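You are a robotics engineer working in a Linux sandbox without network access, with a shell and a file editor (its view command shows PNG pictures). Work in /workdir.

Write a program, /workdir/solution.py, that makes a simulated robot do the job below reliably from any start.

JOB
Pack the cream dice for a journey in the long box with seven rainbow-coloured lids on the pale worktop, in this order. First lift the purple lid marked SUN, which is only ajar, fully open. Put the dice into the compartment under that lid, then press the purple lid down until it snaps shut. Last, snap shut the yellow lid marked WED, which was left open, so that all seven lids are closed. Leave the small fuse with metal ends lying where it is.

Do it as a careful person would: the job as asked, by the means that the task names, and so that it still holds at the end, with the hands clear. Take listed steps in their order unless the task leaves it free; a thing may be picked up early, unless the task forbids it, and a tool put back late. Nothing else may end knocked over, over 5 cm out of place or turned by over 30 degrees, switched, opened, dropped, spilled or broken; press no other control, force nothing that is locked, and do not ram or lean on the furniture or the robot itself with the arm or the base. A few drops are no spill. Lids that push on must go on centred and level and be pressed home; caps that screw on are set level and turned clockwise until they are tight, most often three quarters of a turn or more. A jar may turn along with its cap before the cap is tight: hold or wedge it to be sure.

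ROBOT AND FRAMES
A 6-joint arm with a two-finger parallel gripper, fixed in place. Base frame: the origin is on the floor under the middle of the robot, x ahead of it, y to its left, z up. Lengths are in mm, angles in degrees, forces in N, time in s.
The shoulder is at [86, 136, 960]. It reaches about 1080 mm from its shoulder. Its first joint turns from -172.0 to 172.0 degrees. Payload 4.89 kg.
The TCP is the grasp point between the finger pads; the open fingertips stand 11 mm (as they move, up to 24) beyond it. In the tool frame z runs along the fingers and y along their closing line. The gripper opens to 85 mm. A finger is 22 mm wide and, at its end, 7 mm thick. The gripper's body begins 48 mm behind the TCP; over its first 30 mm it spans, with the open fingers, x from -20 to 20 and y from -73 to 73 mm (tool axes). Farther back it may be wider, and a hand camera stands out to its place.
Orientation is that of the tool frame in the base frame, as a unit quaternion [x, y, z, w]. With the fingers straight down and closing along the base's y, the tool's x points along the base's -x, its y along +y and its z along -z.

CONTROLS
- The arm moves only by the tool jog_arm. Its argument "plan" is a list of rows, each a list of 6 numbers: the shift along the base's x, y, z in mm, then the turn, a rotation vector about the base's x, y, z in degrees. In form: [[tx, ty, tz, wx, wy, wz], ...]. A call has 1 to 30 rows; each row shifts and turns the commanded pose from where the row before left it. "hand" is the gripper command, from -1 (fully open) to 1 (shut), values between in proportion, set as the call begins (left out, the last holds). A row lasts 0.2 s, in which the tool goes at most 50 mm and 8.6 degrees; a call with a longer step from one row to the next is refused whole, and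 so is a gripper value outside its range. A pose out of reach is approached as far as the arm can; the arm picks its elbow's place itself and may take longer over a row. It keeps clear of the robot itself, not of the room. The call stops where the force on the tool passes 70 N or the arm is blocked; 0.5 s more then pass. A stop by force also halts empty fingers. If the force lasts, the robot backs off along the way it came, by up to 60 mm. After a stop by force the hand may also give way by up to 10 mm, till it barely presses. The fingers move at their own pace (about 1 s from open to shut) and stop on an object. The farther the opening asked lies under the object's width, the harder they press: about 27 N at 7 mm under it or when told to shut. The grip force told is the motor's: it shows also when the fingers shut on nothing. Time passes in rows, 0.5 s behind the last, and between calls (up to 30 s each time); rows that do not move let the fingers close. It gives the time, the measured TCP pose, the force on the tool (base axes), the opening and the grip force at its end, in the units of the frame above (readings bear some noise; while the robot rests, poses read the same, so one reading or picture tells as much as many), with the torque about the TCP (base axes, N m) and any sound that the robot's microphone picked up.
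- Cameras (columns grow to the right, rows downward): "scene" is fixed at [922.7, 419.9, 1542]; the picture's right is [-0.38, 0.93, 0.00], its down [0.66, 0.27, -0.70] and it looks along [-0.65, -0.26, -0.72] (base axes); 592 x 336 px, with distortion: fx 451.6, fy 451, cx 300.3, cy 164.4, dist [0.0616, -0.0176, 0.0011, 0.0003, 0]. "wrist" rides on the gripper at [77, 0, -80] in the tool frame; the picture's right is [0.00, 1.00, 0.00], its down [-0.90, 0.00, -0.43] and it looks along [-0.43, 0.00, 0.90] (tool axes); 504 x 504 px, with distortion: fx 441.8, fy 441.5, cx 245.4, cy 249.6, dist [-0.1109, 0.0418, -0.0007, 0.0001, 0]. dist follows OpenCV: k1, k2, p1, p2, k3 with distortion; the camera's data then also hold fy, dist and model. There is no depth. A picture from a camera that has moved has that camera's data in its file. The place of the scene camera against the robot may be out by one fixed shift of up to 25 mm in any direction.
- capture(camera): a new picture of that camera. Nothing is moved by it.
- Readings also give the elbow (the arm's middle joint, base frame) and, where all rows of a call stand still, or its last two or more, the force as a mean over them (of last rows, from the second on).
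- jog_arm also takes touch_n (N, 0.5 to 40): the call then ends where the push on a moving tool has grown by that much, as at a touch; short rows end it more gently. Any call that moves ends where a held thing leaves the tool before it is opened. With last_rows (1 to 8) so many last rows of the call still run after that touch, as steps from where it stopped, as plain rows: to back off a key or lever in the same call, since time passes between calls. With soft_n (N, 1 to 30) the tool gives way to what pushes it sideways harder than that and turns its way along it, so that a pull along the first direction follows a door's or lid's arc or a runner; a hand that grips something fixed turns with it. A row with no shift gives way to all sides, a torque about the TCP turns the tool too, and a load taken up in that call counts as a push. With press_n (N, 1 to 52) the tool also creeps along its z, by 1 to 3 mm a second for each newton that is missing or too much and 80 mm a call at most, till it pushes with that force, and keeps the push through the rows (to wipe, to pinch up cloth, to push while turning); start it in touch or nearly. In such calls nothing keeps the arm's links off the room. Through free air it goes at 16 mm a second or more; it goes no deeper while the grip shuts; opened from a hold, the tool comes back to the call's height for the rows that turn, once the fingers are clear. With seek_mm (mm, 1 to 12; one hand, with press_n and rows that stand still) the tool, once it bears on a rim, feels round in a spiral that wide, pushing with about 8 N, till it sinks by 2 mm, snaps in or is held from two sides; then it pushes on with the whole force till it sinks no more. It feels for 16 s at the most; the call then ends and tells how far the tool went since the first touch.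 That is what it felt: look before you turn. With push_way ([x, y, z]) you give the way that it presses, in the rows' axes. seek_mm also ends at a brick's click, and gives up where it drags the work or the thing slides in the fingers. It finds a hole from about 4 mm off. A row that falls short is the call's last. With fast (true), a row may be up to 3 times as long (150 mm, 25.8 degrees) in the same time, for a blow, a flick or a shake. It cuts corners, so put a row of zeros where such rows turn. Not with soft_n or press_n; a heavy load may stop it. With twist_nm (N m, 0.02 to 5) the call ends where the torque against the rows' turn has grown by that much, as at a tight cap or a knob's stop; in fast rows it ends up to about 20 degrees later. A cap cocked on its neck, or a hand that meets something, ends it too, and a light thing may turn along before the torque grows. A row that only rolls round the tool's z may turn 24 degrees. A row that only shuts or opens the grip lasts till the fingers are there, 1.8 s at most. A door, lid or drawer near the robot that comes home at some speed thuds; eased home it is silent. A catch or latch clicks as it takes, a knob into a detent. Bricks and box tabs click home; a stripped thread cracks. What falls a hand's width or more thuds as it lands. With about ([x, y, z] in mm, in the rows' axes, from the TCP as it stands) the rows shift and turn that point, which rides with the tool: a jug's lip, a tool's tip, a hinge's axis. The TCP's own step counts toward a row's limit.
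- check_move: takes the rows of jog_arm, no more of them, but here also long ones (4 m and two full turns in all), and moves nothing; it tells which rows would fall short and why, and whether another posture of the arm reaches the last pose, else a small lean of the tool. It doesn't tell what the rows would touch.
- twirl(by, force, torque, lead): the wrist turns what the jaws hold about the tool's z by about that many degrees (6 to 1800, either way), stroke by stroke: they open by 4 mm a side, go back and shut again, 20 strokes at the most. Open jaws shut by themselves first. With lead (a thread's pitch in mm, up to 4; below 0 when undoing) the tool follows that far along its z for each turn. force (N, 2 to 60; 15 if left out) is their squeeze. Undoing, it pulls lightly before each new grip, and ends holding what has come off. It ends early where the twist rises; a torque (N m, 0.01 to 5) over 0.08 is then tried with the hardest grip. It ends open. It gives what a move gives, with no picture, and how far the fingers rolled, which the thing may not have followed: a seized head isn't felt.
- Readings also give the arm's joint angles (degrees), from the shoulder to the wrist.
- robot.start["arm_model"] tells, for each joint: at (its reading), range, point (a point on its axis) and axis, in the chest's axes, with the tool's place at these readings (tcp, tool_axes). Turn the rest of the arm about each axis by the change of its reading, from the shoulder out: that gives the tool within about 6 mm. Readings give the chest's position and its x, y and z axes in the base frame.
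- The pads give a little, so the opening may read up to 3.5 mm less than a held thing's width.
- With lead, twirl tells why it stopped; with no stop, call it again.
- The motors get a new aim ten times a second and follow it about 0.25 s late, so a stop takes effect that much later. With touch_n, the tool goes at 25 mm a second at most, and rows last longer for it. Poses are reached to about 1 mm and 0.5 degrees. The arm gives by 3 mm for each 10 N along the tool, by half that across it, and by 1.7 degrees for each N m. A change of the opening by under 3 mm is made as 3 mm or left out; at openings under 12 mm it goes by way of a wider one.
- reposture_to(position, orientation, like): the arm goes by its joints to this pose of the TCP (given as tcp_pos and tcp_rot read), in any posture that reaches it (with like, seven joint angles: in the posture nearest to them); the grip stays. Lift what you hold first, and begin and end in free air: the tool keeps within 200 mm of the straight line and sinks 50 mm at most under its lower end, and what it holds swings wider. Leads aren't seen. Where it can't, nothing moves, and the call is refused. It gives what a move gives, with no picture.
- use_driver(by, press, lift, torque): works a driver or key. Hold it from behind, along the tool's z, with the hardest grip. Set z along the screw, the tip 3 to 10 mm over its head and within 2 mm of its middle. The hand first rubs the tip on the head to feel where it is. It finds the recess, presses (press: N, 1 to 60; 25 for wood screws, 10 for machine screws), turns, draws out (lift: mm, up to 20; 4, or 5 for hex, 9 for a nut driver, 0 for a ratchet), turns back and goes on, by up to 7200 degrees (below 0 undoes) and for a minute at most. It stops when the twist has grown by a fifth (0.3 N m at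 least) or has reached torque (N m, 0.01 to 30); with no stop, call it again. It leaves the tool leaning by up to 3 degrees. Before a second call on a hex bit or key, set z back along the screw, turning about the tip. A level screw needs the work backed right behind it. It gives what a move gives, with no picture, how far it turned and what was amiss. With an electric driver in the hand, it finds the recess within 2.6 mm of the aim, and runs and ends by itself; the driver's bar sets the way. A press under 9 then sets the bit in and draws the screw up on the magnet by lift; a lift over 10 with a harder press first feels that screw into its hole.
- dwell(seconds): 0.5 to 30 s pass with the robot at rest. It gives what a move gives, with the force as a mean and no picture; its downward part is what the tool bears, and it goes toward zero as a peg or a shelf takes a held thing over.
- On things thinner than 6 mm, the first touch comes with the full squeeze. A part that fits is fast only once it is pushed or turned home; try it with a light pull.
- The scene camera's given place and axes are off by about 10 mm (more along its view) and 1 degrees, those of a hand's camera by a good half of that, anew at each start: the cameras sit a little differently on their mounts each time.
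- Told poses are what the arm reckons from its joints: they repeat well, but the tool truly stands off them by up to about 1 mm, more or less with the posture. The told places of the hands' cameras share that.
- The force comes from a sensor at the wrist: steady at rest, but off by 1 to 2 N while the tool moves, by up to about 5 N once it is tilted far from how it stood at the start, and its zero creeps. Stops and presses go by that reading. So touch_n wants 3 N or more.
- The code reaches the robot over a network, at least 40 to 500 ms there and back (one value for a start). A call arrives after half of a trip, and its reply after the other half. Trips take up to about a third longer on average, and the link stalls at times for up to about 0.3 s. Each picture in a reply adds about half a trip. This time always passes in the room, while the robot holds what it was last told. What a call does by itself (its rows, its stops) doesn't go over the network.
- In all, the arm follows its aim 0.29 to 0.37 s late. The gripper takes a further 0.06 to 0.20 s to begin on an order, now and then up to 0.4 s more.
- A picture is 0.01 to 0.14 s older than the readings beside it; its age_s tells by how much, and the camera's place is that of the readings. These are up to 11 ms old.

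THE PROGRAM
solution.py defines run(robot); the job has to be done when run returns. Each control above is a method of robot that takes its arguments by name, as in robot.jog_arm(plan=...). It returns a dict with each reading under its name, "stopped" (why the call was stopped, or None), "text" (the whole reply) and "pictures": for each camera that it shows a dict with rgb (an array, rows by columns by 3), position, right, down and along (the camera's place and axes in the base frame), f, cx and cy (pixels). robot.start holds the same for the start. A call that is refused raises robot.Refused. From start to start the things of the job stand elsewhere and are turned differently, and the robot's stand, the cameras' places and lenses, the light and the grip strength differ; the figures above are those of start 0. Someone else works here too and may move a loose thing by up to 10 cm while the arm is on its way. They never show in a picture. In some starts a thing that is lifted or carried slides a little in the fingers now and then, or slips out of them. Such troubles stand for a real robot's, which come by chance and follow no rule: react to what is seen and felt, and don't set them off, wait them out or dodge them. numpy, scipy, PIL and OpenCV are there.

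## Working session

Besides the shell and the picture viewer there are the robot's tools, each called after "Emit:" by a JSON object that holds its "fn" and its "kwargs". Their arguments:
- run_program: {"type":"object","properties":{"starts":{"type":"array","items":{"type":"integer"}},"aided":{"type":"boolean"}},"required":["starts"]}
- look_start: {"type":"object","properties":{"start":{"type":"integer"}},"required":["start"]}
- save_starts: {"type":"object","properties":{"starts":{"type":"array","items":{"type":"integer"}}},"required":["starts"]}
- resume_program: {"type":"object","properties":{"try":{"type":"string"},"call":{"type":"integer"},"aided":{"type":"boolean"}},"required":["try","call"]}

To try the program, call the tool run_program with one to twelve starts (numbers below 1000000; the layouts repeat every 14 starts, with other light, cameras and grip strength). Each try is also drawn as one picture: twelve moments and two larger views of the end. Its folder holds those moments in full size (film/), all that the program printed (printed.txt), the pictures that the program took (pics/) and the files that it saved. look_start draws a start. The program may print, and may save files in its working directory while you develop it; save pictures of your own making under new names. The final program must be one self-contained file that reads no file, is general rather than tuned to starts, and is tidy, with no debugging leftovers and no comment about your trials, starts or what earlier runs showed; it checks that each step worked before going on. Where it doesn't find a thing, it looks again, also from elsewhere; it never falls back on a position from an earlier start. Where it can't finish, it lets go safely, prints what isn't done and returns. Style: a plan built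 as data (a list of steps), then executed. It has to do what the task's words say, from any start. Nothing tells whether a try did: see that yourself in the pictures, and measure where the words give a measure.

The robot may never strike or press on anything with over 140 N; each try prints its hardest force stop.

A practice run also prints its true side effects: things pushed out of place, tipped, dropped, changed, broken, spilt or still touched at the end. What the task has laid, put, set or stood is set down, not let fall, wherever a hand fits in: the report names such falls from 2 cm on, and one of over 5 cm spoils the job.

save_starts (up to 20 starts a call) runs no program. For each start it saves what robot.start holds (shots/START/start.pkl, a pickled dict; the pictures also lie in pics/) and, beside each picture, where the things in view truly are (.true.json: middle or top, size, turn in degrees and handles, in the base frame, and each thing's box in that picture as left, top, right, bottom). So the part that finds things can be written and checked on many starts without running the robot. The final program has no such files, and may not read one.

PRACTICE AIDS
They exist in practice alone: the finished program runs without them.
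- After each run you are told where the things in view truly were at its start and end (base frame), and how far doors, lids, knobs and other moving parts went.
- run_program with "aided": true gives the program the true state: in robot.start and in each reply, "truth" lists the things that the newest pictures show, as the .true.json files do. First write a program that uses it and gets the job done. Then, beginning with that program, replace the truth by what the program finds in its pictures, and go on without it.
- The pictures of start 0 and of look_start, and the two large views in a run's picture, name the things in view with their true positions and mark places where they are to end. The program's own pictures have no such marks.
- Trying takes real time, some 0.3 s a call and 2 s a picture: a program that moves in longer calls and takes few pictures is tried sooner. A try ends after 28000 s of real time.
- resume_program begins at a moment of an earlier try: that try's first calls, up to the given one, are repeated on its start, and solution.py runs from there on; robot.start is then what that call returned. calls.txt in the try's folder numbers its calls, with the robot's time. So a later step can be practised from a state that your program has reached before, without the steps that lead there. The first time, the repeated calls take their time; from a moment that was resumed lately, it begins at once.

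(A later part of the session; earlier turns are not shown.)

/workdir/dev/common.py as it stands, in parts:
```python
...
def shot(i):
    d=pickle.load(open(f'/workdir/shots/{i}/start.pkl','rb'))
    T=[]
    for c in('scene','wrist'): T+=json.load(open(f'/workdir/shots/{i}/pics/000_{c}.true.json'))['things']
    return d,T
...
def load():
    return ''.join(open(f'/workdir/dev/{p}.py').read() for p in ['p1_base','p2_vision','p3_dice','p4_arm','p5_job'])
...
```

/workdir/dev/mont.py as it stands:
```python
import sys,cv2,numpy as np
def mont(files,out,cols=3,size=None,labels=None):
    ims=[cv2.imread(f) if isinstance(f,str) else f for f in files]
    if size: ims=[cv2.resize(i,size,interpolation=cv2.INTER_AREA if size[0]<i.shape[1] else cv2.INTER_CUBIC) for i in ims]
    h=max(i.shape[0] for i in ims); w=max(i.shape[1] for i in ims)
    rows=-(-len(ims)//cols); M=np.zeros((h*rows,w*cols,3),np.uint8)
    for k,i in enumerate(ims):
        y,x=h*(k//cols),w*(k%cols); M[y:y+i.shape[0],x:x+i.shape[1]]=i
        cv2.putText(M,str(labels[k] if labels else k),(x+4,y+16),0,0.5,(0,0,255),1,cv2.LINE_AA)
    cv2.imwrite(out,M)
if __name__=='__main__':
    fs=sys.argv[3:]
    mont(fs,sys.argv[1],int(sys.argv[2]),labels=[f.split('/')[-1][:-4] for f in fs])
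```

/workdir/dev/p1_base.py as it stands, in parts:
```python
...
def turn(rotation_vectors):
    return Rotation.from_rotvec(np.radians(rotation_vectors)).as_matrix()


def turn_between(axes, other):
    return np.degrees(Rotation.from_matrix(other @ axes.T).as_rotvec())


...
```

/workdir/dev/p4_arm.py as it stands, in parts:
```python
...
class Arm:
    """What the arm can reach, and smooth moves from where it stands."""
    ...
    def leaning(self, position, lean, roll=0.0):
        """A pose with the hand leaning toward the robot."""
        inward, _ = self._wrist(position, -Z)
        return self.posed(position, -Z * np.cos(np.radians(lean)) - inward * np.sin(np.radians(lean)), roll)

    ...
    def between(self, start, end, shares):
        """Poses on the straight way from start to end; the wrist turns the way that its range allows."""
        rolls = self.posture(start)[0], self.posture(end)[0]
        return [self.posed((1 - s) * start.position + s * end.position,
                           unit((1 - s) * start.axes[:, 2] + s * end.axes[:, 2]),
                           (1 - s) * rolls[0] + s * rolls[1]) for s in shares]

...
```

```bash
cd /workdir && cat dev/p5_job.py
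```

```text
# ---------------------------------------------------------------- looking and judging

class Workplace:
    """What is known of the things on the worktop, and the means to look at them."""

    def __init__(self, robot):
        self.robot, self.arm = robot, Arm(robot)
        self.home = self.arm.pose
        self.mount, self.cast = np.zeros(6), None
        self.scene = View(robot.start["pictures"]["scene"])
        camera = View(robot.start["pictures"]["wrist"])
        self.camera = (camera.position - self.home.position) @ self.home.axes
        self.sight = camera.axes[:, 2] @ self.home.axes
        self.box = None
        self.angles = {}        # how far SUN and WED stand open
        self.clutter = []       # views, each with its map of other things
        self.held = None        # the dice's pose in the tool's frame while it is gripped
        self.dice_seen = None   # where the dice was last
        self.picked_from = None
        self.presses = {}       # how often each lid has been pressed

    def see(self):
        picture = self.robot.capture(camera="wrist")["pictures"]["wrist"]
        return View(picture, self.arm.pose, self.arm.opening, self.mount, self.cast)

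    def see_scene(self):
        return View(self.robot.capture(camera="scene")["pictures"]["scene"])

    def see_from(self, pose):
        self.rise()
        self.arm.travel(pose, STROKE if self.held is None else None)
        return self.see()

    def look_at(self, target, distance, roll=0.0, least_lean=0.0):
        """Aim the wrist camera at target, with the hand as upright as its reach allows."""
        for lean in np.arange(least_lean, 55, 2):
            axes = self.arm.leaning(target, lean, roll).axes
            pose = Pose(target - axes @ (self.camera + distance * self.sight), axes)
            if self.arm.posture(pose)[1] > 2 * Arm.SPARE:
                break
        return self.see_from(self.arm.drawn_in(pose))

    def sweep(self, toward):
        """Views of the whole work area, from high up and near the robot."""
        middle = bearing(toward - self.arm.base)
        for swing, (radius, lean) in product((0, 25, -25, 50, -50), ((540, 8), (380, 0))):
            position = self.arm.base + turn(Z * (middle + swing)) @ X * radius
            position[2] = self.home.position[2] + 50
            yield self.see_from(self.arm.leaning(position, lean))

    def rise(self):
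        """Lift the hand straight up clear of the lids, if it is lower."""
        missing = self.box.origin[2] + CLEAR_HEIGHT - self.arm.pose.position[2] if self.box else 0
        if missing > 8:
            self.arm.move(self.arm.drawn_in(shifted(self.arm.pose, missing * Z)), step=20)

    def box_hints(self):
        """Rough ideas of where the box stands: as last seen, from the scene camera, from a sweep."""
        def views():
            yield self.scene
            yield self.see_scene()
            level = self.arm.base[2]
            yield from self.sweep(self.scene.at_height(self.scene.centre, level)[0])
            yield self.see_scene()

        if self.box:
            yield self.box
        for view in views():
            box, likeness = find_box(view, self.home.position[2] - np.arange(120, 460, 25))
            if likeness > 0.55:
                yield box

    def box_in(self, view, near, spread=0.0):
        """The box as this view shows it, on a worktop within spread of near's height; or None."""
        box = None if spread else fit_box(view, near)
        if box is None:
            rough, likeness = find_box(view, near.origin[2] + np.linspace(-spread, spread, 9 if spread else 1))
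            box = fit_box(view, rough, (0, 1, 2, 3) if spread else (0, 1, 3)) if likeness > 0.3 else None
        return box

    def locate_box(self, spread=0.0):
        for hint in self.box_hints():
            if not spread:
                hint = Box(*hint.origin[:2], self.box.origin[2], hint.yaw)
            for roll, lean in ((0, 0), (-50, 15)):
                view = self.look_at(hint.to_base((BOX_MIDDLE, 0, LID_TOP)), FAR, roll, lean)
                box = self.box_in(view, hint, spread)
                if box:
                    self.box = box
                    return view
        raise Trouble("the box wasn't found")

    def inspect(self, u, count):
        """Close views of the box around u from several sides, which all show it in one place."""
        views = []
        for roll, lean in ((-40, 0), (40, 0), (0, 12), (-75, 12), (75, 12), (0, 0)):
            view = self.look_at(self.box.to_base((u, 0, LID_TOP)), NEAR, roll, lean)
            box = self.box_in(view, self.box)
            if box is None:
                self.locate_box()
                views = []
                continue
            views = views + [view] if box.gap_to(self.box, u) < 3 else [view]
            self.box = box
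            if len(views) == count:
                return views
        raise Trouble("the box couldn't be measured")

    def check_box(self, view, u):
        """Follow the box by a view taken at work on it; it must still stand about where it stood."""
        box = fit_box(view, self.box)
        in_sight = view.shows(view.project(self.box.to_base(lid_edges(SHUT_LIDS)[0]))).sum() > 35
        if box is None and in_sight or box and box.gap_to(self.box, u) > 3:
            raise Trouble("the box isn't where it was")
        self.box = box or self.box

    def measure_lid(self, lid):
        views = self.inspect(np.clip(lid.u, BOX_MIDDLE, -30), 2)
        angle = lid_angle(views, self.box, lid)
        if angle is None:
            raise Trouble(f"the {lid.name} lid wasn't seen")
        self.angles[lid] = angle
        return views

    def dice_views(self):
        """Views that may show the dice: where it was last, where the scene camera suggests, then all over."""
        if self.dice_seen is not None:
            yield self.look_at(self.dice_seen, FAR)
        for scene in (self.scene, None):
            for dice, likeness in find_dice(scene or self.see_scene(), self.box)[:2]:
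                if likeness > 0.4 and np.linalg.norm(dice.position - self.arm.base) < 1050:
                    yield self.look_at(dice.position, FAR)
        yield self.look_at(self.box.to_base((BOX_MIDDLE, 0, 0)), FAR)
        yield from self.sweep(self.box.origin)

    def locate_dice(self):
        """The dice's pose, borne out by views from two sides."""
        for first in self.dice_views():
            for dice, likeness in find_dice(first, self.box)[:2]:
                if likeness > 0.42:
                    second = self.look_at(dice.position, FAR - 20, -45, 14)
                    dice, _ = fit_dice([first, second], dice.position, 5)
                    if min(dice_likeness(v, dice.position[None], dice.axes[None])[0] for v in (first, second)) > 0.4:
                        self.clutter += [(view, clutter(view, self.box)) for view in (first, second)]
                        self.dice_seen = dice.position
                        return dice
        raise Trouble("the dice wasn't found")

    def obstacles(self, handled=None):
        """Points on the box's top and on its open lids, but for the lid that is being handled."""
        points = [grid(np.linspace(MON.u - 13, 13, 16), (-23, -8, 8, 21), [LID_TOP])]
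        for lid, angle in self.angles.items():
            if lid is not handled:
                points.append(lid_points(lid, angle, grid((-12, 0, 12), np.linspace(10, TAB_END, 5), [0])))
        return self.box.to_base(np.vstack(points))

    def risk(self, poses, opening, obstacles):
        """A cost for poses of the hand: out of reach, too near the box or the worktop, or over other things."""
        poses = Pose(*map(np.array, zip(*poses)))
        roll, spare = self.arm.posture(poses)
        strain = max(Arm.SPARE - spare.min(), 0) + max(np.abs(roll).max() - Arm.MOST_ROLL, 0)
        blocks = hand_blocks(opening)
        local = ((obstacles - poses.position[:, None]) @ poses.axes)[:, :, None]
        gaps = np.maximum(blocks[:, 0] - local, local - blocks[:, 1]).max(-1).min((0, 1))
        crowding = np.maximum(BLOCK_MARGINS - gaps, 0).max()
        points = poses.position[:, None] + np.vstack([corners(b) for b in blocks]) @ poses.axes.transpose(0, 2, 1)
        lowness = max(self.box.origin[2] + 50 - points[:, :16, 2].min(), 0)
        points[..., 2] = self.box.origin[2] + 15
        over_things = np.max([sample(things, view.project(points), mode="constant") for view, things in self.clutter], 0)
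        return 30 * strain + 10 * crowding + 5 * lowness + 150 * over_things.mean(1).max()


# ---------------------------------------------------------------- the steps

def survey(place):
    """Find the box and calibrate the wrist camera on it."""
    views, boxes = [place.locate_box(spread=90)], [place.box]
    for roll, lean in ((-50, 0), (50, 0), (0, 24), (-20, 12), (70, 20), (-70, 20)):
        view = place.look_at(place.box.to_base((-60, 0, LID_TOP)), NEAR, roll, lean)
        box = place.box_in(view, place.box, spread=30)
        if box:
            place.box = box
            views.append(view)
            boxes.append(box)
        if len(views) == 5:
            break
    if len(views) < 4:
        raise Trouble("too few pictures showed the box")
    mount, box, misfit = calibrate(views, boxes)
    if misfit > 1.5:
        raise Trouble("the pictures don't agree on where the box stands")
    place.mount, place.box, place.cast = mount, box, np.median([view.cast for view in views], 0)
    place.clutter = [(view, clutter(view, box)) for view in views]
    angles = {lid: lid_angle(views[1:], box, lid) for lid in (SUN, WED)}
    place.angles = {lid: angle for lid, angle in angles.items() if angle is not None}
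    in_scene, likeness = find_box(place.scene, box.origin[2] + np.array([-10, 10]))
    if likeness > 0.55 and in_scene.gap_to(box, BOX_MIDDLE) < 80:
        place.scene.position = place.scene.position + np.subtract(*(b.to_base(BOX_MIDDLE * X) for b in (box, in_scene)))


def box_is_known(place):
    return len(place.angles) == 2


def swing_lid(place, lid, end, side, best_lean):
    """Swing a lid to the angle end with the side of the shut fingers, from its top (side 1) or underside (-1)."""
    arm, start = place.arm, place.angles[lid]

    def approach(axes):
        away = side * (lid_points(lid, start, Z) - lid_points(lid, start, 0 * Z))
        away = place.box.axes @ unit(np.maximum(away, (-1, -1, 0)))
        beside = shifted(lid_contact(place.box, lid, start, axes, side), 7 * away)
        return shifted(beside, -45 * axes[:, 2]), beside

    def cost(axes):
        across, along = np.degrees(np.arcsin([axes[:, 2] @ place.box.v, axes[:, 2] @ place.box.u]))
        poses = [*approach(axes), *(lid_contact(place.box, lid, a, axes, side) for a in np.linspace(start, end, 3))]
        poses.append(shifted(poses[-1], 45 * Z))
        return (place.risk(poses, 0, obstacles) + abs(across - best_lean) + 2 * max(best_lean - 12 - across, 0)
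                + abs(along) + abs(arm.posture(poses[0])[0]) / 12)

    obstacles = place.obstacles(handled=lid)
    options = grid(place.box.yaw + np.array([-90, 90]), np.arange(-30, 31, 6), np.arange(-36, 37, 6))
    axes = min((hand_axes(*option) for option in options), key=cost)
    place.rise()
    arm.travel(approach(axes)[0], opening=0)
    place.check_box(place.see(), lid.u)
    arm.move(approach(axes)[0])
    arm.move(approach(axes)[1], touch=4, step=8)
    place.check_box(place.see(), lid.u)
    arm.settle(approach(axes)[1])
    angles = np.linspace(start, end, int(abs(end - start) / 5) + 2)
    arc = [lid_contact(place.box, lid, angle, axes, side) for angle in angles]
    arm.follow(arm.way_to(arc[0], 4) + arc[1:], touch=15)
    return axes


def open_lid(place, lid):
    if place.angles[lid] < 12:
        raise Trouble(f"the {lid.name} lid is down too far to get a finger under it")
    swing_lid(place, lid, FULLY_OPEN + 2, side=-1, best_lean=18)


def lid_is_open(place, lid):
    place.measure_lid(lid)
    return place.angles[lid] > FULLY_OPEN - 6


def shut_lid(place, lid):
    """Swing the lid down, then press it home; harder each time that it has to be done again."""
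    axes = swing_lid(place, lid, 10, side=1, best_lean=6)
    force = (12, 24, 42)[min(place.presses.get(lid, 0), 2)]
    place.presses[lid] = place.presses.get(lid, 0) + 1
    home = lid_contact(place.box, lid, 0, axes, side=1)
    place.arm.feel_for(shifted(home, -(4 + 0.4 * force) * Z), force)


def lid_is_shut(place, lid):
    views = place.measure_lid(lid)
    gap = lid_gap(views, place.box, lid)
    return place.angles[lid] < 8 and gap is not None and gap < 1.2


def pose_over_compartment(place, axes, held, height):
    """The pose that holds the dice over the SUN compartment with its underside at this height."""
    lower_part = held.position - 4 * held.axes[:, 2]
    return Pose(place.box.to_base((0, -3, height + DICE / 2 - 4)) - axes @ lower_part, axes)


def choose_hold(place, pitches):
    """How to hold the hand over the compartment: (heading against the box, tilt, pitch).

    Best is upright, closing along the box, as the fingers then centre the dice where there is least room.
    Pitch leaves the dice level; tilt doesn't."""
    def cost(option):
        heading, tilt, pitch = option
        axes = hand_axes(place.box.yaw + heading, tilt, pitch)
        poses = [pose_over_compartment(place, axes, dice_in_grip(pitch), height) for height in (RIM + 1, 40, 65)]
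        return (place.risk(poses, DICE + 5, obstacles) + 30 * (heading % 180 == 0) + 2 * abs(tilt)
                + 0.4 * abs(pitch) + abs(place.arm.posture(poses[0])[0]) / 12)

    obstacles = place.obstacles()
    return min(grid((0, 90, 180, 270), np.arange(-16, 17, 4), pitches), key=cost)


def pick_dice(place):
    arm = place.arm
    dice = place.locate_dice()
    heading, tilt, pitch = choose_hold(place, np.arange(-36, 37, 6))
    held, obstacles = dice_in_grip(pitch), place.obstacles()
    final_roll = arm.posture(Pose(place.box.origin, hand_axes(place.box.yaw + heading, tilt, pitch)))[0]

    def grasp(yaw, height=0.0):
        axes = hand_axes(yaw, 0, pitch)
        return Pose(dice.position + height * Z - axes @ held.position, axes)

    def cost(yaw):
        roll = arm.posture(grasp(yaw))[0]
        return (place.risk([grasp(yaw), grasp(yaw, 75)], PICK_OPENING, obstacles)
                + abs(roll) / 12 + abs(roll - final_roll) / 30)

    yaw = min(bearing(dice.axes[:, 0]) + np.arange(0, 360, 90), key=cost)
    arm.travel(grasp(yaw, 75), PICK_OPENING)
    for height in (22, 0, None):
        seen, likeness = fit_dice([place.see()], dice.position, 6)
        if likeness < 0.45 or height is None and np.linalg.norm(seen.position - dice.position) > 4:
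            raise Trouble("the dice isn't where it was")
        dice, yaw = seen, yaw + wrap(bearing(seen.axes[:, 0]) - yaw, 90)
        if height is not None:
            arm.move(grasp(yaw, height), touch=4, step=8)
    arm.grip(0)
    if not has_dice(place):
        arm.grip(PICK_OPENING)
        raise Trouble("the fingers didn't get the dice")
    place.held, place.picked_from = held, arm.pose


def has_dice(place):
    return DICE - 5 < place.arm.opening < DICE + 3


def carry_dice(place, axes):
    """Carry the dice low, round the open lids and not over the open WED compartment, to over its own."""
    arm, box, held = place.arm, place.box, place.held
    obstacles = np.vstack([place.obstacles(), box.to_base(grid(WED.u + np.array([-8, 8]), (-15, 0, 15), (45, 60)))])
    obstacles = np.vstack([obstacles, obstacles + 11 * Z])

    def route(height, u, v):
        end = pose_over_compartment(place, axes, held, height)
        underside = (arm.pose.position + arm.pose.axes @ held.position)[2] - DICE / 2
        start = arm.drawn_in(shifted(arm.pose, (box.origin[2] + height - underside) * Z))
        via = np.append(box.to_base((u, v, 0))[:2], end.position[2])
        legs = np.linalg.norm([via - start.position, end.position - via], axis=1)
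        via_axes = arm.between(start, end, [legs[0] / legs.sum()])[0].axes
        return [start, Pose(via, via_axes), end], legs.sum()

    def cost(option):
        (start, via, end), length = route(*option)
        poses = [p for leg in ((start, via), (via, end)) for p in arm.between(*leg, np.linspace(0, 1, 25))]
        return place.risk(poses, DICE + 8, obstacles) + length / 12 + option[0]

    option = min(grid((42, 82), (-210, -160, -52, 0, 55), (-65, -35, 0, 85)), key=cost)
    for pose in route(*option)[0] + [pose_over_compartment(place, axes, held, 42)]:
        arm.move(pose, step=25)
        if not has_dice(place):
            raise Trouble("the dice has slipped out of the fingers")


def lower_dice(place, axes):
    """Lower the dice into the compartment till the fingers are just over the box, and let go of it."""
    arm = place.arm
    for height in (RIM + 7, RIM + 5):
        view = place.see()
        place.check_box(view, SUN.u)
        held, likeness = fit_held_dice(view, arm.pose, place.held)
        if likeness > 0.5 and np.linalg.norm(held.position - place.held.position) > 2.5:
            place.held = held
        over = pose_over_compartment(place, axes, place.held, height)
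        arm.move(over, touch=4, step=6)
    arm.settle(over)

    def room_left():
        pads = arm.pose.position + pad_corners(DICE) @ axes.T
        return pads[:, 2].min() - place.box.origin[2] - (LID_TOP if abs(axes[:, 1] @ place.box.u) > 0.7 else RIM)

    touched = arm.feel_for(shifted(over, (1 - room_left()) * Z), 3)
    if not has_dice(place):
        raise Trouble("the dice has slipped out of the fingers")
    underside = place.box.to_box(arm.pose.position + axes @ place.held.position)[2] - DICE / 2
    if touched and room_left() > 2.5 and underside > RIM - 5:
        raise Trouble("the dice met the rim")
    arm.grip(arm.opening + 5)
    place.held, place.dice_seen = None, place.box.origin


def pack_dice(place):
    if place.held is None:
        pick_dice(place)
    pitch = np.degrees(np.arcsin(place.picked_from.axes[2, 0]))
    heading, tilt, pitch = choose_hold(place, [pitch])
    axes = hand_axes(place.box.yaw + heading, tilt, pitch)
    try:
        carry_dice(place, axes)
        lower_dice(place, axes)
    except Trouble:
        place.arm.grip(0)
        if not has_dice(place):
            place.held, place.dice_seen = None, np.append(place.arm.pose.position[:2], place.box.origin[2])
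        raise


def dice_is_packed(place):
    views = place.inspect(-25, 1 if place.held else 2)
    if place.held:
        return False
    dice, likeness = fit_dice(views, place.box.to_base((0, 0, FLOOR + DICE / 2)), 10, free_height=True)
    u, v, z = place.box.to_box(dice.position)
    return likeness > 0.55 and abs(u) < 5 and abs(v) < 13 and z + DICE / 2 < RIM + 4


def withdraw(place):
    """Set the dice back down if it is still held, and take the hand up and away from the box."""
    arm = place.arm
    place.rise()
    if place.held:
        arm.travel(shifted(place.picked_from, 20 * Z))
        arm.feel_for(shifted(place.picked_from, -2 * Z), 3)
        arm.grip(PICK_OPENING)
        place.held = None
        place.rise()
    above = np.append(arm.pose.position[:2], max(place.home.position[2], arm.pose.position[2]))
    arm.move(arm.drawn_in(Pose(above, arm.pose.axes)))


def look_over(place):
    """Shut again whichever of the two lids no longer is."""
    for lid in (SUN, WED):
        if place.angles[lid] >= 8:
            shut_lid(place, lid)


def all_lids_are_shut(place):
    views = place.inspect(BOX_MIDDLE, 2)
    for lid in (SUN, WED):
        place.angles[lid] = lid_angle(views, place.box, lid) or 0.0
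    gaps = [lid_gap(views, place.box, lid) for lid in LIDS]
    return max(place.angles.values()) < 8 and all(gap is None or gap < 1.5 for gap in gaps)


# ---------------------------------------------------------------- the plan

Step = namedtuple("Step", "aim action check arguments tries")
PLAN = [
    Step("find the box and its lids", survey, box_is_known, (), 4),
    Step("lift the SUN lid fully open", open_lid, lid_is_open, (SUN,), 4),
    Step("put the dice into the SUN compartment", pack_dice, dice_is_packed, (), 8),
    Step("snap the SUN lid shut", shut_lid, lid_is_shut, (SUN,), 4),
    Step("snap the WED lid shut", shut_lid, lid_is_shut, (WED,), 4),
    Step("have all seven lids shut", look_over, all_lids_are_shut, (), 2),
]


def attempt(function, place, *arguments):
    """The function's result; None, with a word on it, where it ran into trouble."""
    try:
        return function(place, *arguments)
    except Trouble as trouble:
        print(f"Trouble: {trouble}.")
        return None


def carry_out(step, place):
    for _ in range(step.tries):
        attempt(step.action, place, *step.arguments)
        if attempt(step.check, place, *step.arguments):
            return True
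    return False


def run(robot):
    place = Workplace(robot)
    for index, step in enumerate(PLAN):
        if not carry_out(step, place):
            print("Not done: " + "; ".join(later.aim for later in PLAN[index:]) + ".")
            break
        print(f"Done: {step.aim}.")
    attempt(withdraw, place)
```

```bash
cd /workdir && cat dev/trace.py dev/build.py dev/common.py dev/tr.sh
```

```text
# ==== development trace (not part of the final program)
import time as _time
np.set_printoptions(precision=1, suppress=True, linewidth=170)
_T = {}
def _true_box():
    A, B = [], []
    for k, d in enumerate(['Monday','Tuesday','Wednesday','Thursday','Friday','Saturday','Sunday']):
        t = _T.get(f'morning pill box {d} lid')
        if t:
            u=26*(k-6); th=np.radians(t['now']); c,s=np.cos(th),np.sin(th)
            A+=[(u,21),(u,21-22*c+1*s),(u,21-44*c)]; B+=[t['pivot'][:2],t['centre'][:2],t['handles'][0][:2]]
    if 'pill box' in _T: A.append((0,0));B.append(_T['pill box']['top'][:2])
    if 'morning pill box' in _T: A.append((-78,0));B.append(_T['morning pill box']['centre'][:2])
    if len(A)<4: return None
    a=np.array(A,float)@[1,1j]; b=np.array(B,float)@[1,1j]
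    r=np.sum((b-b.mean())*np.conj(a-a.mean())); r/=abs(r); o=b.mean()-r*a.mean()
    return Box(o.real,o.imag,910,np.degrees(np.angle(r)))
_log=[]
def _wrap_all():
    g=globals()
    see=Workplace.see
    def see2(self):
        r=self.robot.capture(camera="wrist"); pic=r["pictures"]["wrist"]
        _T.clear(); _T.update({t['name']:t for t in r.get('truth') or []})
        _log.append(dict(pic=pic,pose=tuple(self.arm.pose),w=self.arm.opening,mount=self.mount,cast=self.cast,box=self.box and self.box.parameters,truth=r.get('truth'),held=self.held and tuple(self.held)))
        tb=_true_box(); d=_T.get('wooden dice'); p=self.arm.pose
        print(f' pic {len(_log)-1} t={self.arm.reading["t"]}', p.position, 'roll,spare',np.array(self.arm.posture(p)), 'lean',round(np.degrees(np.arccos(min(1,-p.axes[2,2])))),
              'boxerr', tb and self.box and np.r_[tb.to_box(self.box.origin),wrap(self.box.yaw-tb.yaw)], 'dice', d and (d['centre'], tb and tb.to_box(np.array(d['centre'])), self.held and (np.array(d['centre'])-p.position)@p.axes),
              [(_T.get(f'morning pill box {n} lid') or {}).get('now') for n in('Sunday','Wednesday')])
        return View(pic, self.arm.pose, self.arm.opening, self.mount, self.cast)
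    Workplace.see=see2
    fol=Arm.follow
    def fol2(self,poses,opening=None,touch=None):
        r=fol(self,poses,opening,touch); l=self.reading
        extra=[x for x in l['text'].split('\n') if x and not x.startswith(('t:','tcp_','wrist_','gripper_w','grip_f','joint','elbow','chest','mean force'))]
        if not r or touch or extra: print('   move',len(poses),'touch',touch,r,self.pose.position,'err',self.pose.position-poses[-1].position,'F',l['wrist_force'],'w',l['gripper_width'],extra)
        return r
    Arm.follow=fol2
    def show(name,f):
        fn=g[name]
        def w(*a,**k):
            r=fn(*a,**k); print('   ',name,f(r,a)); return r
        g[name]=w
    show('calibrate',lambda r,a:(r[0],r[1].parameters,round(r[2],2)))
    show('lid_angle',lambda r,a:(a[2].name,r))
    show('lid_gap',lambda r,a:(a[2].name,r and round(r,2)))
    show('choose_hold',lambda r,a:r)
    show('fit_held_dice',lambda r,a:(r[0].position,a[2].position,round(r[1],2)))
    show('find_dice',lambda r,a:[(d.position,round(l,2)) for d,l in r[:3]])
    show('find_box',lambda r,a:(r[0] and r[0].parameters,round(r[1],2)))
    fd=g['fit_dice']
    def fd2(*a,**k):
        import sys
        r=fd(*a,**k)
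        if sys._getframe(1).f_code.co_name!='find_dice': print('    fit_dice',r[0].position,round(bearing(r[0].axes[:,0])),round(r[1],2))
        return r
    g['fit_dice']=fd2
    fb=g['fit_box']
    def fb2(*a,**k):
        r=fb(*a,**k)
        if r is None: print('    fit_box None')
        return r
    g['fit_box']=fb2
_wrap_all()
_run=run
def run(robot):
    import pickle,contextlib,sys,io
    class Tee(io.StringIO):
        def write(s,x):
            if x.startswith(('Trouble','Not done')): sys.__dict__['_o'].write(x+'\n')
            return super().write(x)
    sys._o=sys.stdout; buf=Tee()
    try:
        with contextlib.redirect_stdout(buf): _run(robot)
    finally:
        open('trace.txt','w').write(buf.getvalue()); pickle.dump(_log,open('log.pkl','wb'))
import sys
parts=['p1_base','p2_vision','p3_dice','p4_arm','p5_job']+(['trace'] if 'trace' in sys.argv else [])
s=''
for p in parts:
    s=(s.rstrip('\n')+'\n\n\n' if s else '')+open(f'/workdir/dev/{p}.py').read().lstrip('\n')
open('/workdir/solution.py','w').write(s); print(len(s.split('\n')),'lines')
import pickle,json,sys,numpy as np,cv2,glob
sys.path.insert(0,'/workdir/dev')
from mont import mont
days=['Monday','Tuesday','Wednesday','Thursday','Friday','Saturday','Sunday']
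def true_box(things):
    T={t['name']:t for t in things}; A=[];B=[]
    for k,d in enumerate(days):
        t=T.get(f'morning pill box {d} lid')
        if t:
            u=26*(k-6); th=np.radians(t['now']); c,s=np.cos(th),np.sin(th)
            A+=[(u,21),(u,21-22*c+1*s),(u,21-44*c)]; B+=[t['pivot'][:2],t['centre'][:2],t['handles'][0][:2]]
    if 'pill box' in T: A.append((0,0));B.append(T['pill box']['top'][:2])
    if 'morning pill box' in T: A.append((-78,0));B.append(T['morning pill box']['centre'][:2])
    a=np.array(A,float)@[1,1j]; b=np.array(B,float)@[1,1j]
    r=np.sum((b-b.mean())*np.conj(a-a.mean())); r/=abs(r); o=b.mean()-r*a.mean()
    return np.array([o.real,o.imag,910,np.degrees(np.angle(r))])
def shot(i):
    d=pickle.load(open(f'/workdir/shots/{i}/start.pkl','rb'))
    T=[]
    for c in('scene','wrist'): T+=json.load(open(f'/workdir/shots/{i}/pics/000_{c}.true.json'))['things']
    return d,T
def thing(T,name):
    for t in T:
        if t['name']==name: return t
def load():
    return ''.join(open(f'/workdir/dev/{p}.py').read() for p in ['p1_base','p2_vision','p3_dice','p4_arm','p5_job'])
def logof(run): return pickle.load(open(f'/workdir/runs/{run}/log.pkl','rb'))
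def bgr(l): return l['pic']['rgb'][...,::-1].copy()
#!/bin/bash
sed -e 's/array//g; s/np.float64//g; s/roll,spare//; s/stopped in row \([0-9]*\): the force.*/STOP\1/; s/  */ /g; s/\[ /[/g; s/\.0\([],]\)/\1/g' runs/$1/trace.txt | grep -v 'find_box' | cut -c1-220 | sed -n "${2:-1},${3:-200}p"
```

```bash
cd /workdir && dev/tr.sh 009_start0 1 70; cat runs/009_start0/calls.txt | cut -c1-140 | sed -n 1,70p
```

```text
 pic 0 t=4.5 [429.8 321.3 1229.9] [0.2 184.4] lean 0 boxerr None dice ([371, 277, 919], ([-220.1, 72.1, 9. ]), None) [35, 110]
 pic 1 t=10.7 [523.8 349.6 1032.7] [-50.8 255.8] lean 0 boxerr [-2. 0.2 0.2 -0.5] dice ([371, 277, 919], ([-220.1, 72.1, 9. ]), None) [35, 110]
 pic 2 t=16.4 [518.6 359.7 1034. ] [50.8 253.9] lean 0 boxerr [-2.6 1.9 2.1 -0.5] dice ([371, 277, 919], ([-220.1, 72.1, 9. ]), None) [35, 110]
 pic 3 t=20.5 [485.1 340.4 1023.1] [-0.1 400.3] lean 24 boxerr [1.5 1.3 2.3 -0.4] dice ([371, 277, 919], ([-220.1, 72.1, 9. ]), None) [35, 110]
 pic 4 t=23.4 [501.9 346.2 1029.2] [-20.3 327.7] lean 12 boxerr [-0.5 2.7 0.9 -0.7] dice ([371, 277, 919], ([-220.1, 72.1, 9. ]), None) [35, 110]
 calibrate (([-5.3, -1.1, 2.3, -0.2, 0.8, -0.7]), ([563.7, 403.7, 909.6, 51.7]), (0.54))
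 lid_angle ('SUN', 35.0)
 lid_angle ('WED', 109.0)
Done: find the box and its lids.
 pic 5 t=29.7 [604. 371.6 1010.3] [54.2 170.1] lean 18 boxerr [-0.8 0.7 -0.4 0.4] dice ([371, 277, 919], ([-220.1, 72.1, 9. ]), None) [35, 110]
 move 9 touch 4 True [592.6 380.1 968.4] err [-0.3 0.2 0.1] F [-0.4, -0.4, 0.5] w 0.0 []
 pic 6 t=34.5 [592.6 380.1 968.4] [54.9 194.9] lean 18 boxerr [-1.4 1. -0.4 0.4] dice ([371, 277, 919], ([-220.1, 72.1, 9. ]), None) [35, 110]
 move 22 touch 15 True [542.9 419.5 981.5] err [-0.1 -0.3 -0.2] F [-0.4, -1.4, 0.5] w 0.0 []
 pic 7 t=48.4 [542.6 374.5 1030.8] [-40.4 229.9] lean 0 boxerr [-1.1 -1.2 -0.4 -0.4] dice ([371, 277, 919], ([-219.2, 73. , 9. ]), None) [125, 110]
 pic 8 t=53.0 [537.3 382.8 1031.3] [40.6 228.3] lean 0 boxerr [-0.7 0.9 -0.4 0.4] dice ([371, 277, 919], ([-219.2, 73. , 9. ]), None) [125, 110]
 lid_angle ('SUN', 123.0)
Done: lift the SUN lid fully open.
 find_dice [(([371.1, 280.4, 918.6]), 0.6), (([517.5, -396.9, 918.6]), 0.44), (([515.7, -398.8, 918.6]), 0.44)]
 pic 9 t=59.2 [283.7 243. 1199.7] [-0.2 294.3] lean 0 boxerr [-0.8 0.8 -0.4 0.4] dice ([371, 277, 919], ([-219.2, 73. , 9. ]), None) [125, 110]
 find_dice [(([370.1, 276.8, 918.6]), 0.97), (([370.1, 276.7, 918.6]), 0.97), (([734. , 253.3, 918.6]), 0.39)]
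 pic 10 t=64.5 [281. 172.7 1158.6] [-62.3 399.2] lean 14 boxerr [-0.8 0.8 -0.4 0.4] dice ([371, 277, 919], ([-219.2, 73. , 9. ]), None) [125, 110]
 fit_dice [369.9 276.5 918.6] 36 1.01
 choose_hold [90. 0. 0.]
 pic 11 t=73.5 [370. 276.3 1019. ] [77.5 396.7] lean 0 boxerr [-0.8 0.8 -0.4 0.4] dice ([371, 277, 919], ([-219.2, 73. , 9. ]), None) [125, 110]
 fit_dice [370. 276.5 918.6] 35 1.05
 move 10 touch 4 True [370.5 276.2 965.2] err [0.5 -0.3 -0.6] F [-0.4, 0, -0.2] w 32.3 []
 pic 12 t=77.5 [370.5 276.2 965.2] [77.6 433.7] lean 0 boxerr [-0.8 0.8 -0.4 0.4] dice ([371, 277, 919], ([-219.2, 73. , 9. ]), None) [125, 110]
 fit_dice [370.2 276.9 918.6] 36 1.09
 move 5 touch 4 True [370.4 277.1 944.1] err [0.2 0.2 0.3] F [0.1, -0.5, -0.3] w 32.3 []
 pic 13 t=80.1 [370.4 277.1 944.1] [77.2 446.5] lean 0 boxerr [-0.8 0.8 -0.4 0.4] dice ([371, 277, 919], ([-219.2, 73. , 9. ]), None) [125, 110]
 fit_dice [370.3 276.7 918.6] 35 1.11
 choose_hold [90. 0. 0.1]
 pic 14 t=91.9 [563.9 403.7 986.1] [63.8 220.6] lean 0 boxerr [-0.6 6.1 -0.4 2.1] dice ([564, 404, 958], ([-0.4, 3.5, 48. ]), ([-0.1, 0.4, 28.1])) [25.9, 110]
Trouble: the box isn't where it was.
 pic 15 t=100.2 [544. 379.3 1030.9] [-40.1 226.4] lean 0 boxerr [-0.6 6.1 -0.4 2.1] dice ([545, 380, 1003], ([-31. , 2.9, 93. ]), ([-1.1, -0.7, 27.9])) [25.9, 110]
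 choose_hold [90. 0. 0.1]
 pic 16 t=110.1 [568.4 400.2 985.4] [65.4 220.2] lean 0 boxerr [-1.1 0.5 -0.4 0.4] dice ([569, 400, 958], ([-0.4, -3.1, 48. ]), ([-0.6, 0.2, 27.4])) [21, 110]
 fit_held_dice (([2.2, 0. , 25.4]), ([0. , 0. , 25.2]), 1.35)
 move 4 touch 4 True [567.5 399.6 973.2] err [-0.7 -0.6 0.4] F [0.2, 0.3, -0.1] w 18.0 []
 pic 17 t=112.3 [567.5 399.6 973.2] [64.9 228.8] lean 0 boxerr [-0.8 0.7 -0.4 0.3] dice ([569, 400, 945], ([-0.5, -3.1, 35. ]), ([-0.9, 1.1, 28.2])) [-0, 110]
 fit_held_dice (([2. , 0. , 26.1]), ([0. , 0. , 25.2]), 1.43)
 move 1 touch 4 False [568.5 400. 972.1] err [0.3 -0.1 1.3] F [0.4, -0.4, 0] w 18.0 ["STOP1
Trouble: a move ended early (STOP1
 pic 18 t=122.4 [546.9 377. 1031.3] [-40.5 226.5] lean 0 boxerr [-0.9 0.5 -0.4 0.3] dice ([547, 378, 1004], ([-31.4, -0.1, 94. ]), ([-0.8, 0.3, 27.3])) [-0, 110.1]
 choose_hold [90. 0. 0.1]
 pic 19 t=132.4 [567.6 400.1 986.2] [65.3 221.3] lean 0 boxerr [-1.1 0.6 -0.4 0.4] dice ([568, 400, 959], ([-1.1, -2.4, 49. ]), ([-0.4, 0.1, 27.2])) [-0, 110.1]
 fit_held_dice (([1. , 0. , 26.5]), ([0. , 0. , 25.2]), 1.36)
 move 4 touch 4 True [568.2 400.3 972.5] err [-0. -0. -0.3] F [0.3, -0.1, 0] w 18.0 []
 pic 20 t=134.8 [568.2 400.3 972.5] [65.3 226.7] lean 0 boxerr [-0.7 0.7 -0.4 0.3] dice ([569, 400, 945], ([-0.5, -3.1, 35. ]), ([-0.8, 0.2, 27.5])) [-0, 110.1]
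 fit_held_dice (([0.4, 0. , 27.4]), ([0. , 0. , 25.2]), 1.43)
 move 1 touch 4 True [568.5 399.9 972.3] err [0.4 -0.1 1.5] F [-0.2, 1, 3.3] w 18.0 []
 move 7 touch 3 False [568.4 399.9 972.3] err [0.3 -0.1 13.7] F [0.5, 0.1, 1.2] w 18.0 ["STOP3
Trouble: the dice met the rim.
 pic 21 t=149.7 [547.5 376.9 1031. ] [-40.2 223.6] lean 0 boxerr [-1.1 0.6 -0.4 0.2] dice ([548, 378, 1004], ([-30.8, -0.9, 94. ]), ([-1.4, -0.2, 27. ])) [-0, 110.1]
 choose_hold [90. 0. 0.1]
 pic 22 t=159.9 [567.8 399.6 986.3] [64.9 220.5] lean 0 boxerr [-1. 0.5 -0.4 0.3] dice ([568, 400, 959], ([-1.1, -2.4, 49. ]), ([0.1, 0.5, 27.3])) [-0, 110.1]
 fit_held_dice (([-0.7, 0. , 29.1]), ([0. , 0. , 25.2]), 1.38)
 move 3 touch 4 True [567.9 401.1 976.3] err [0.4 0.7 -0.3] F [-0.3, -0.2, 0.4] w 18.0 []
 pic 23 t=162.4 [567.9 401.1 976.3] [65.5 225.4] lean 0 boxerr [-1.1 0.5 -0.4 0.2] dice ([569, 401, 949], ([0.3, -2.5, 39. ]), ([-1. , 0.5, 27.3])) [-0, 110.1]
 fit_held_dice (([0.4, 0. , 28.2]), ([-0.7, 0. , 29.1]), 1.36)
 move 1 touch 4 True [567.3 400.1 974.6] err [-0.4 -0.3 -0. ] F [0.1, 0, 0.3] w 18.0 []
 move 7 touch 3 False [567.6 400.4 972.2] err [-0.1 -0. 11.6] F [0.3, 0.1, 0.4] w 18.0 ["STOP4
Trouble: the dice met the rim.
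 pic 24 t=177.7 [547.6 376.2 1031.2] [-40.6 226.5] lean 0 boxerr [-1. 0.3 -0.4 0.2] dice ([548, 377, 1003], ([-31.6, -1.5, 93. ]), ([-0.8, -0.1, 28.2])) [-0, 110.1]
 choose_hold [90. 0. 0.1]
 pic 25 t=187.8 [567.8 400.7 989.6] [65.6 217.3] lean 0 boxerr [-0.9 0.6 -0.4 0.3] dice ([568, 401, 961], ([-0.4, -1.8, 51. ]), ([-0. , 0.5, 28.6])) [-0, 110.1]
 fit_held_dice (([-0.2, 0. , 29.9]), ([-0.7, 0. , 29.1]), 1.41)
 move 4 touch 4 True [567.7 400.5 976.7] err [0.2 -0.1 0.1] F [0.3, 0, -0.2] w 18.0 []
 pic 26 t=190.2 [567.7 400.5 976.7] [65.3 226.2] lean 0 boxerr [-1. 0.6 -0.4 0.2] dice ([568, 401, 947], ([-0.4, -1.8, 37. ]), ([-0.1, 0.4, 29.7])) [-0, 110.1]
 fit_held_dice (([1.4, 0. , 29.1]), ([-0.7, 0. , 29.1]), 1.42)
1 1.5 s jog_arm
2 4.5 s jog_arm
3 4.9 s capture
4 8.3 s jog_arm
5 10.7 s jog_arm
6 11.1 s capture
7 16.4 s jog_arm
8 16.8 s capture
9 20.5 s jog_arm
10 20.8 s capture
11 23.4 s jog_arm
12 23.7 s capture
13 29.7 s jog_arm
14 30.0 s capture
15 31.4 s jog_arm
16 34.5 s jog_arm
17 34.9 s capture
18 36.3 s jog_arm
19 41.7 s jog_arm
20 43.3 s jog_arm
21 48.4 s jog_arm
22 48.7 s capture
23 53.0 s jog_arm
24 53.3 s capture
25 56.2 s jog_arm
26 59.2 s jog_arm
27 59.5 s capture
28 63.1 s jog_arm
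29 64.5 s jog_arm
30 64.8 s capture
31 71.5 s jog_arm
32 73.5 s jog_arm
33 73.8 s capture
34 77.5 s jog_arm
35 77.8 s capture
36 80.1 s jog_arm
37 80.4 s capture
38 82.4 s jog_arm
39 84.7 s jog_arm
40 88.5 s jog_arm
41 90.6 s jog_arm
42 91.9 s jog_arm
43 92.2 s capture
44 93.6 s jog_arm
45 95.2 s jog_arm
46 100.2 s jog_arm
47 100.5 s capture
48 102.8 s jog_arm
49 107.5 s jog_arm
50 108.9 s jog_arm
51 110.1 s jog_arm
52 110.4 s capture
53 112.3 s jog_arm
54 112.7 s capture
55 114.3 s jog_arm
56 115.6 s jog_arm
57 117.4 s jog_arm
58 122.4 s jog_arm
59 122.7 s capture
60 125.2 s jog_arm
61 129.8 s jog_arm
62 131.2 s jog_arm
63 132.4 s jog_arm
64 132.7 s capture
65 134.8 s jog_arm
66 135.1 s capture
67 136.5 s jog_arm
68 137.8 s jog_arm
69 139.0 s jog_arm
70 140.2 s jog_arm
```

```bash
cd /workdir && grep -n -i "body" runs/009_start*/trace.txt | cut -c1-420 | head -8; cat > dev/t7.py <<'E'
from common import *
exec(load())
np.set_printoptions(precision=1, suppress=True, linewidth=170)
class R: pass
for i in range(14):
    d,T=shot(i); r=R(); r.start=d; a=Arm(r)
    print(i,a.base,np.array(d['tcp_pos']),np.array(d['joint angles']),np.array(d['elbow']), round(a.side_offset),round(a.wrist_length),round(a.tool_length),round(a.length))
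print({k:v for k,v in d['arm_model'].items()})
E
python3 dev/t7.py
```

```text
runs/009_start11/trace.txt:94:   move 6 touch None False [  65.4  394.1 1194. ] err [ 0.7 14.   0.3] F [0.8, 0.5, 0.2] w 84.7 ["out of reach, approached as far as the arm can: row 6 (row 6: the arm would meet the robot's body; short by 12.0 mm and 1.0 degrees)"]
runs/009_start11/trace.txt:139:   move 10 touch None False [  77.7  392.4 1193.9] err [13.  12.3  0.2] F [-0.1, -0.5, 0.5] w 84.7 ["out of reach, approached as far as the arm can: row 9 (row 9: the arm would meet the robot's body; short by 10.0 mm and 1.0 degrees)"]
runs/009_start11/trace.txt:180:   move 6 touch None False [  65.1  394.9 1193.1] err [ 0.5 14.8 -0.6] F [-0.9, 0.1, -0.2] w 84.7 ["out of reach, approached as far as the arm can: row 5 (row 5: the arm would meet the robot's body; short by 4.0 mm and 0.0 degrees)"]
runs/009_start11/trace.txt:221:   move 6 touch None False [  65.1  393.  1193.4] err [ 0.3 12.9 -0.3] F [-0.5, 0.2, 0.0] w 84.7 ["out of reach, approached as far as the arm can: row 6 (row 6: the arm would meet the robot's body; short by 12.0 mm and 1.0 degrees)"]
runs/009_start8/trace.txt:42:   move 10 touch None False [ 274.2  345.6 1198.3] err [13.9 42.2 -0.6] F [-1.5, 1.1, -0.2] w 84.7 ["out of reach, approached as far as the arm can: row 7 (row 7: the arm would meet the robot's body; short by 17.0 mm and 6.0 degrees)"]
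runs/009_start8/trace.txt:49:   move 10 touch None False [ 273.9  346.1 1198.8] err [13.1 42.3 -0.4] F [-1.4, 0.6, -1.0] w 84.7 ["out of reach, approached as far as the arm can: row 7 (row 7: the arm would meet the robot's body; short by 17.0 mm and 6.0 degrees)"]
runs/009_start8/trace.txt:56:   move 10 touch None False [ 273.8  346.2 1199.1] err [13.6 42.9 -0.8] F [-1.9, 0.6, -0.7] w 84.7 ["out of reach, approached as far as the arm can: row 7 (row 7: the arm would meet the robot's body; short by 17.0 mm and 6.0 degrees)"]
runs/009_start8/trace.txt:63:   move 10 touch None False [ 273.9  346.7 1197.5] err [13.7 43.1 -1. ] F [-2.3, 0.6, -1.2] w 84.7 ["out of reach, approached as far as the arm can: row 7 (row 7: the arm would meet the robot's body; short by 17.0 mm and 6.0 degrees)"]
0 [ 60.    0.  959.8] [ 518.9   49.4 1189. ] [-10.7  -6.4   0.   89.2  82.9  90.1 -10.7] [  15.1   16.1 1382. ] 134 100 242 817
1 [ 59.9  -0.2 960. ] [ 318.5  351.6 1244. ] [35.8 -8.4  0.  82.8 74.4 90.  35.8] [   5.1  -31.1 1380. ] 134 100 242 817
2 [ 60.    0.1 959.9] [ 239.   409.6 1235.9] [48.9 -7.2  0.  83.  75.8 90.  48.9] [  20.1  -36.1 1382.1] 134 100 242 817
3 [ 60.    0.1 960. ] [ 186.   436.2 1225.4] [56.7 -6.6  0.  84.  77.5 90.  56.7] [  27.1  -36.9 1381.8] 134 100 242 817
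4 [ 59.9  -0.1 960. ] [ 290.5  374.4 1203.7] [40.7 -9.1  0.  89.4 80.3 90.1 40.6] [   4.   -39.  1379.8] 134 100 242 817
5 [ 60.    0.1 960. ] [ 395.1  376.  1168. ] [32.9 -0.8  0.  87.1 86.3 90.  32.9] [  51.1    2.9 1385.2] 134 100 242 817
6 [ 60.    0.1 960. ] [ 269.5  421.  1203.2] [47.  -4.9  0.  85.8 80.9 90.  47. ] [  30.   -22.1 1383. ] 134 100 242 817
7 [ 60.    0.  960.1] [ 186.4  436.2 1215.5] [56.7 -6.8  0.  85.7 78.9 90.  56.7] [  25.9  -38.1 1382. ] 134 100 242 817
8 [ 60.1   0.1 959.9] [ 371.1  375.8 1174.1] [34.4 -2.9  0.  88.3 85.4 90.  34.4] [  37.9   -7.  1384.2] 134 100 242 817
9 [ 60.2  -0.2 960. ] [  20.7  474.  1182.6] [78.4 -4.5  0.  88.5 84.  90.  78.4] [  46.   -31.7 1383.9] 134 100 242 817
10 [ 60.   -0.2 959.9] [ 335.1  195.6 1235.4] [ 12.  -22.5   0.   94.   71.7  89.9  12. ] [-101.1  -27.  1353. ] 134 100 242 817
11 [ 59.9   0.1 960. ] [ 511.5   26.8 1143.7] [-13.8  -8.1   0.   97.4  89.3  90.  -13.8] [   4.1   20.8 1380.8] 134 100 242 817
12 [ 59.9   0.1 959.9] [ 424.   366.4 1171.3] [30.2  1.1  0.  84.8 85.9 90.1 30.2] [  63.1   10.1 1384.8] 134 100 242 817
13 [ 60.    0.1 959.9] [ 365.6  440.3 1162.1] [40.8  3.7  0.  83.4 87.1 90.  40.8] [  76.1   23.1 1384.1] 134 100 242 817
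{'at': [40.79, 3.68, 0.0, 83.37, 87.08, 90.02, 40.8], 'range': [[-170.0, 170.0], [-95.0, 112.0], [0.0, 0.0], [2.0, 164.0], [-66.0, 273.0], [-170.0, 170.0], [-175.0, 175.0]], 'point': [[60.0, 0.0, 0.0], [-30.2, 104.5, 0.0], [-30.2, 104.5, 0.0], [76.1, 23.1, 424.1], [372.5, 278.9, 444.3], [289.5, 375.0, 444.3], [365.3, 440.3, 344.3]], 'axis': [[0.0, 0.0, 1.0], [-0.6533, 0.7571, 0.0], [0.0, 0.0, 0.0], [-0.6533, 0.7571, 0.0], [0.6533, -0.7571, 0.0], [-0.7571, -0.6533, -0.0005], [0.0006, 0.0001, -1.0]], 'slides': [False, False, False, False, False, False, False], 'tcp': [365.3, 440.4, 202.3], 'tool_axes': [[-1.0, 0.0002, -0.0006], [0.0002, 1.0, 0.0001], [0.0006, 0.0001, -1.0]]}
```

```bash
cd /workdir && cp solution.py /tmp/sol_keep.py && cat dev/p1_base.py dev/p4_arm.py > solution.py && cat >> solution.py <<'E'

def run(robot):
    arm=Arm(robot); out=[]
    first=True
    for b in (20,50,80,110):
        for z in (945,1030,1130,1200,1270):
            line=f'b{b} z{z}: '
            for lean in (-14,0,14,28):
                # walk inward, find the smallest radius that is reached
                start=arm.leaning(np.append((arm.base+turn(Z*b)@X*640)[:2],z),lean,0)
                w=arm.between(arm.pose,start,np.linspace(0,1,7)[1:])
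                rs=np.arange(620,170,-20)
                w+=[arm.leaning(np.append((arm.base+turn(Z*b)@X*r)[:2],z),lean,0) for r in rs]
                rows=[np.r_[q.position-p.position,turn_between(p.axes,q.axes)].tolist() for p,q in zip([arm.pose,*w],w)]
                r=robot.check_move(plan=rows)
                if first: print({k:v for k,v in r.items()}); first=False
                import re
                bad=[int(x) for x in re.findall(r'row (\d+): the arm would meet',r['text'])]
                line+=f' lean{lean}: {rs[bad[0]-7] if bad and bad[0]>6 else bad[:1]}'
            print(line)
E
echo ok
```

```text
ok
```

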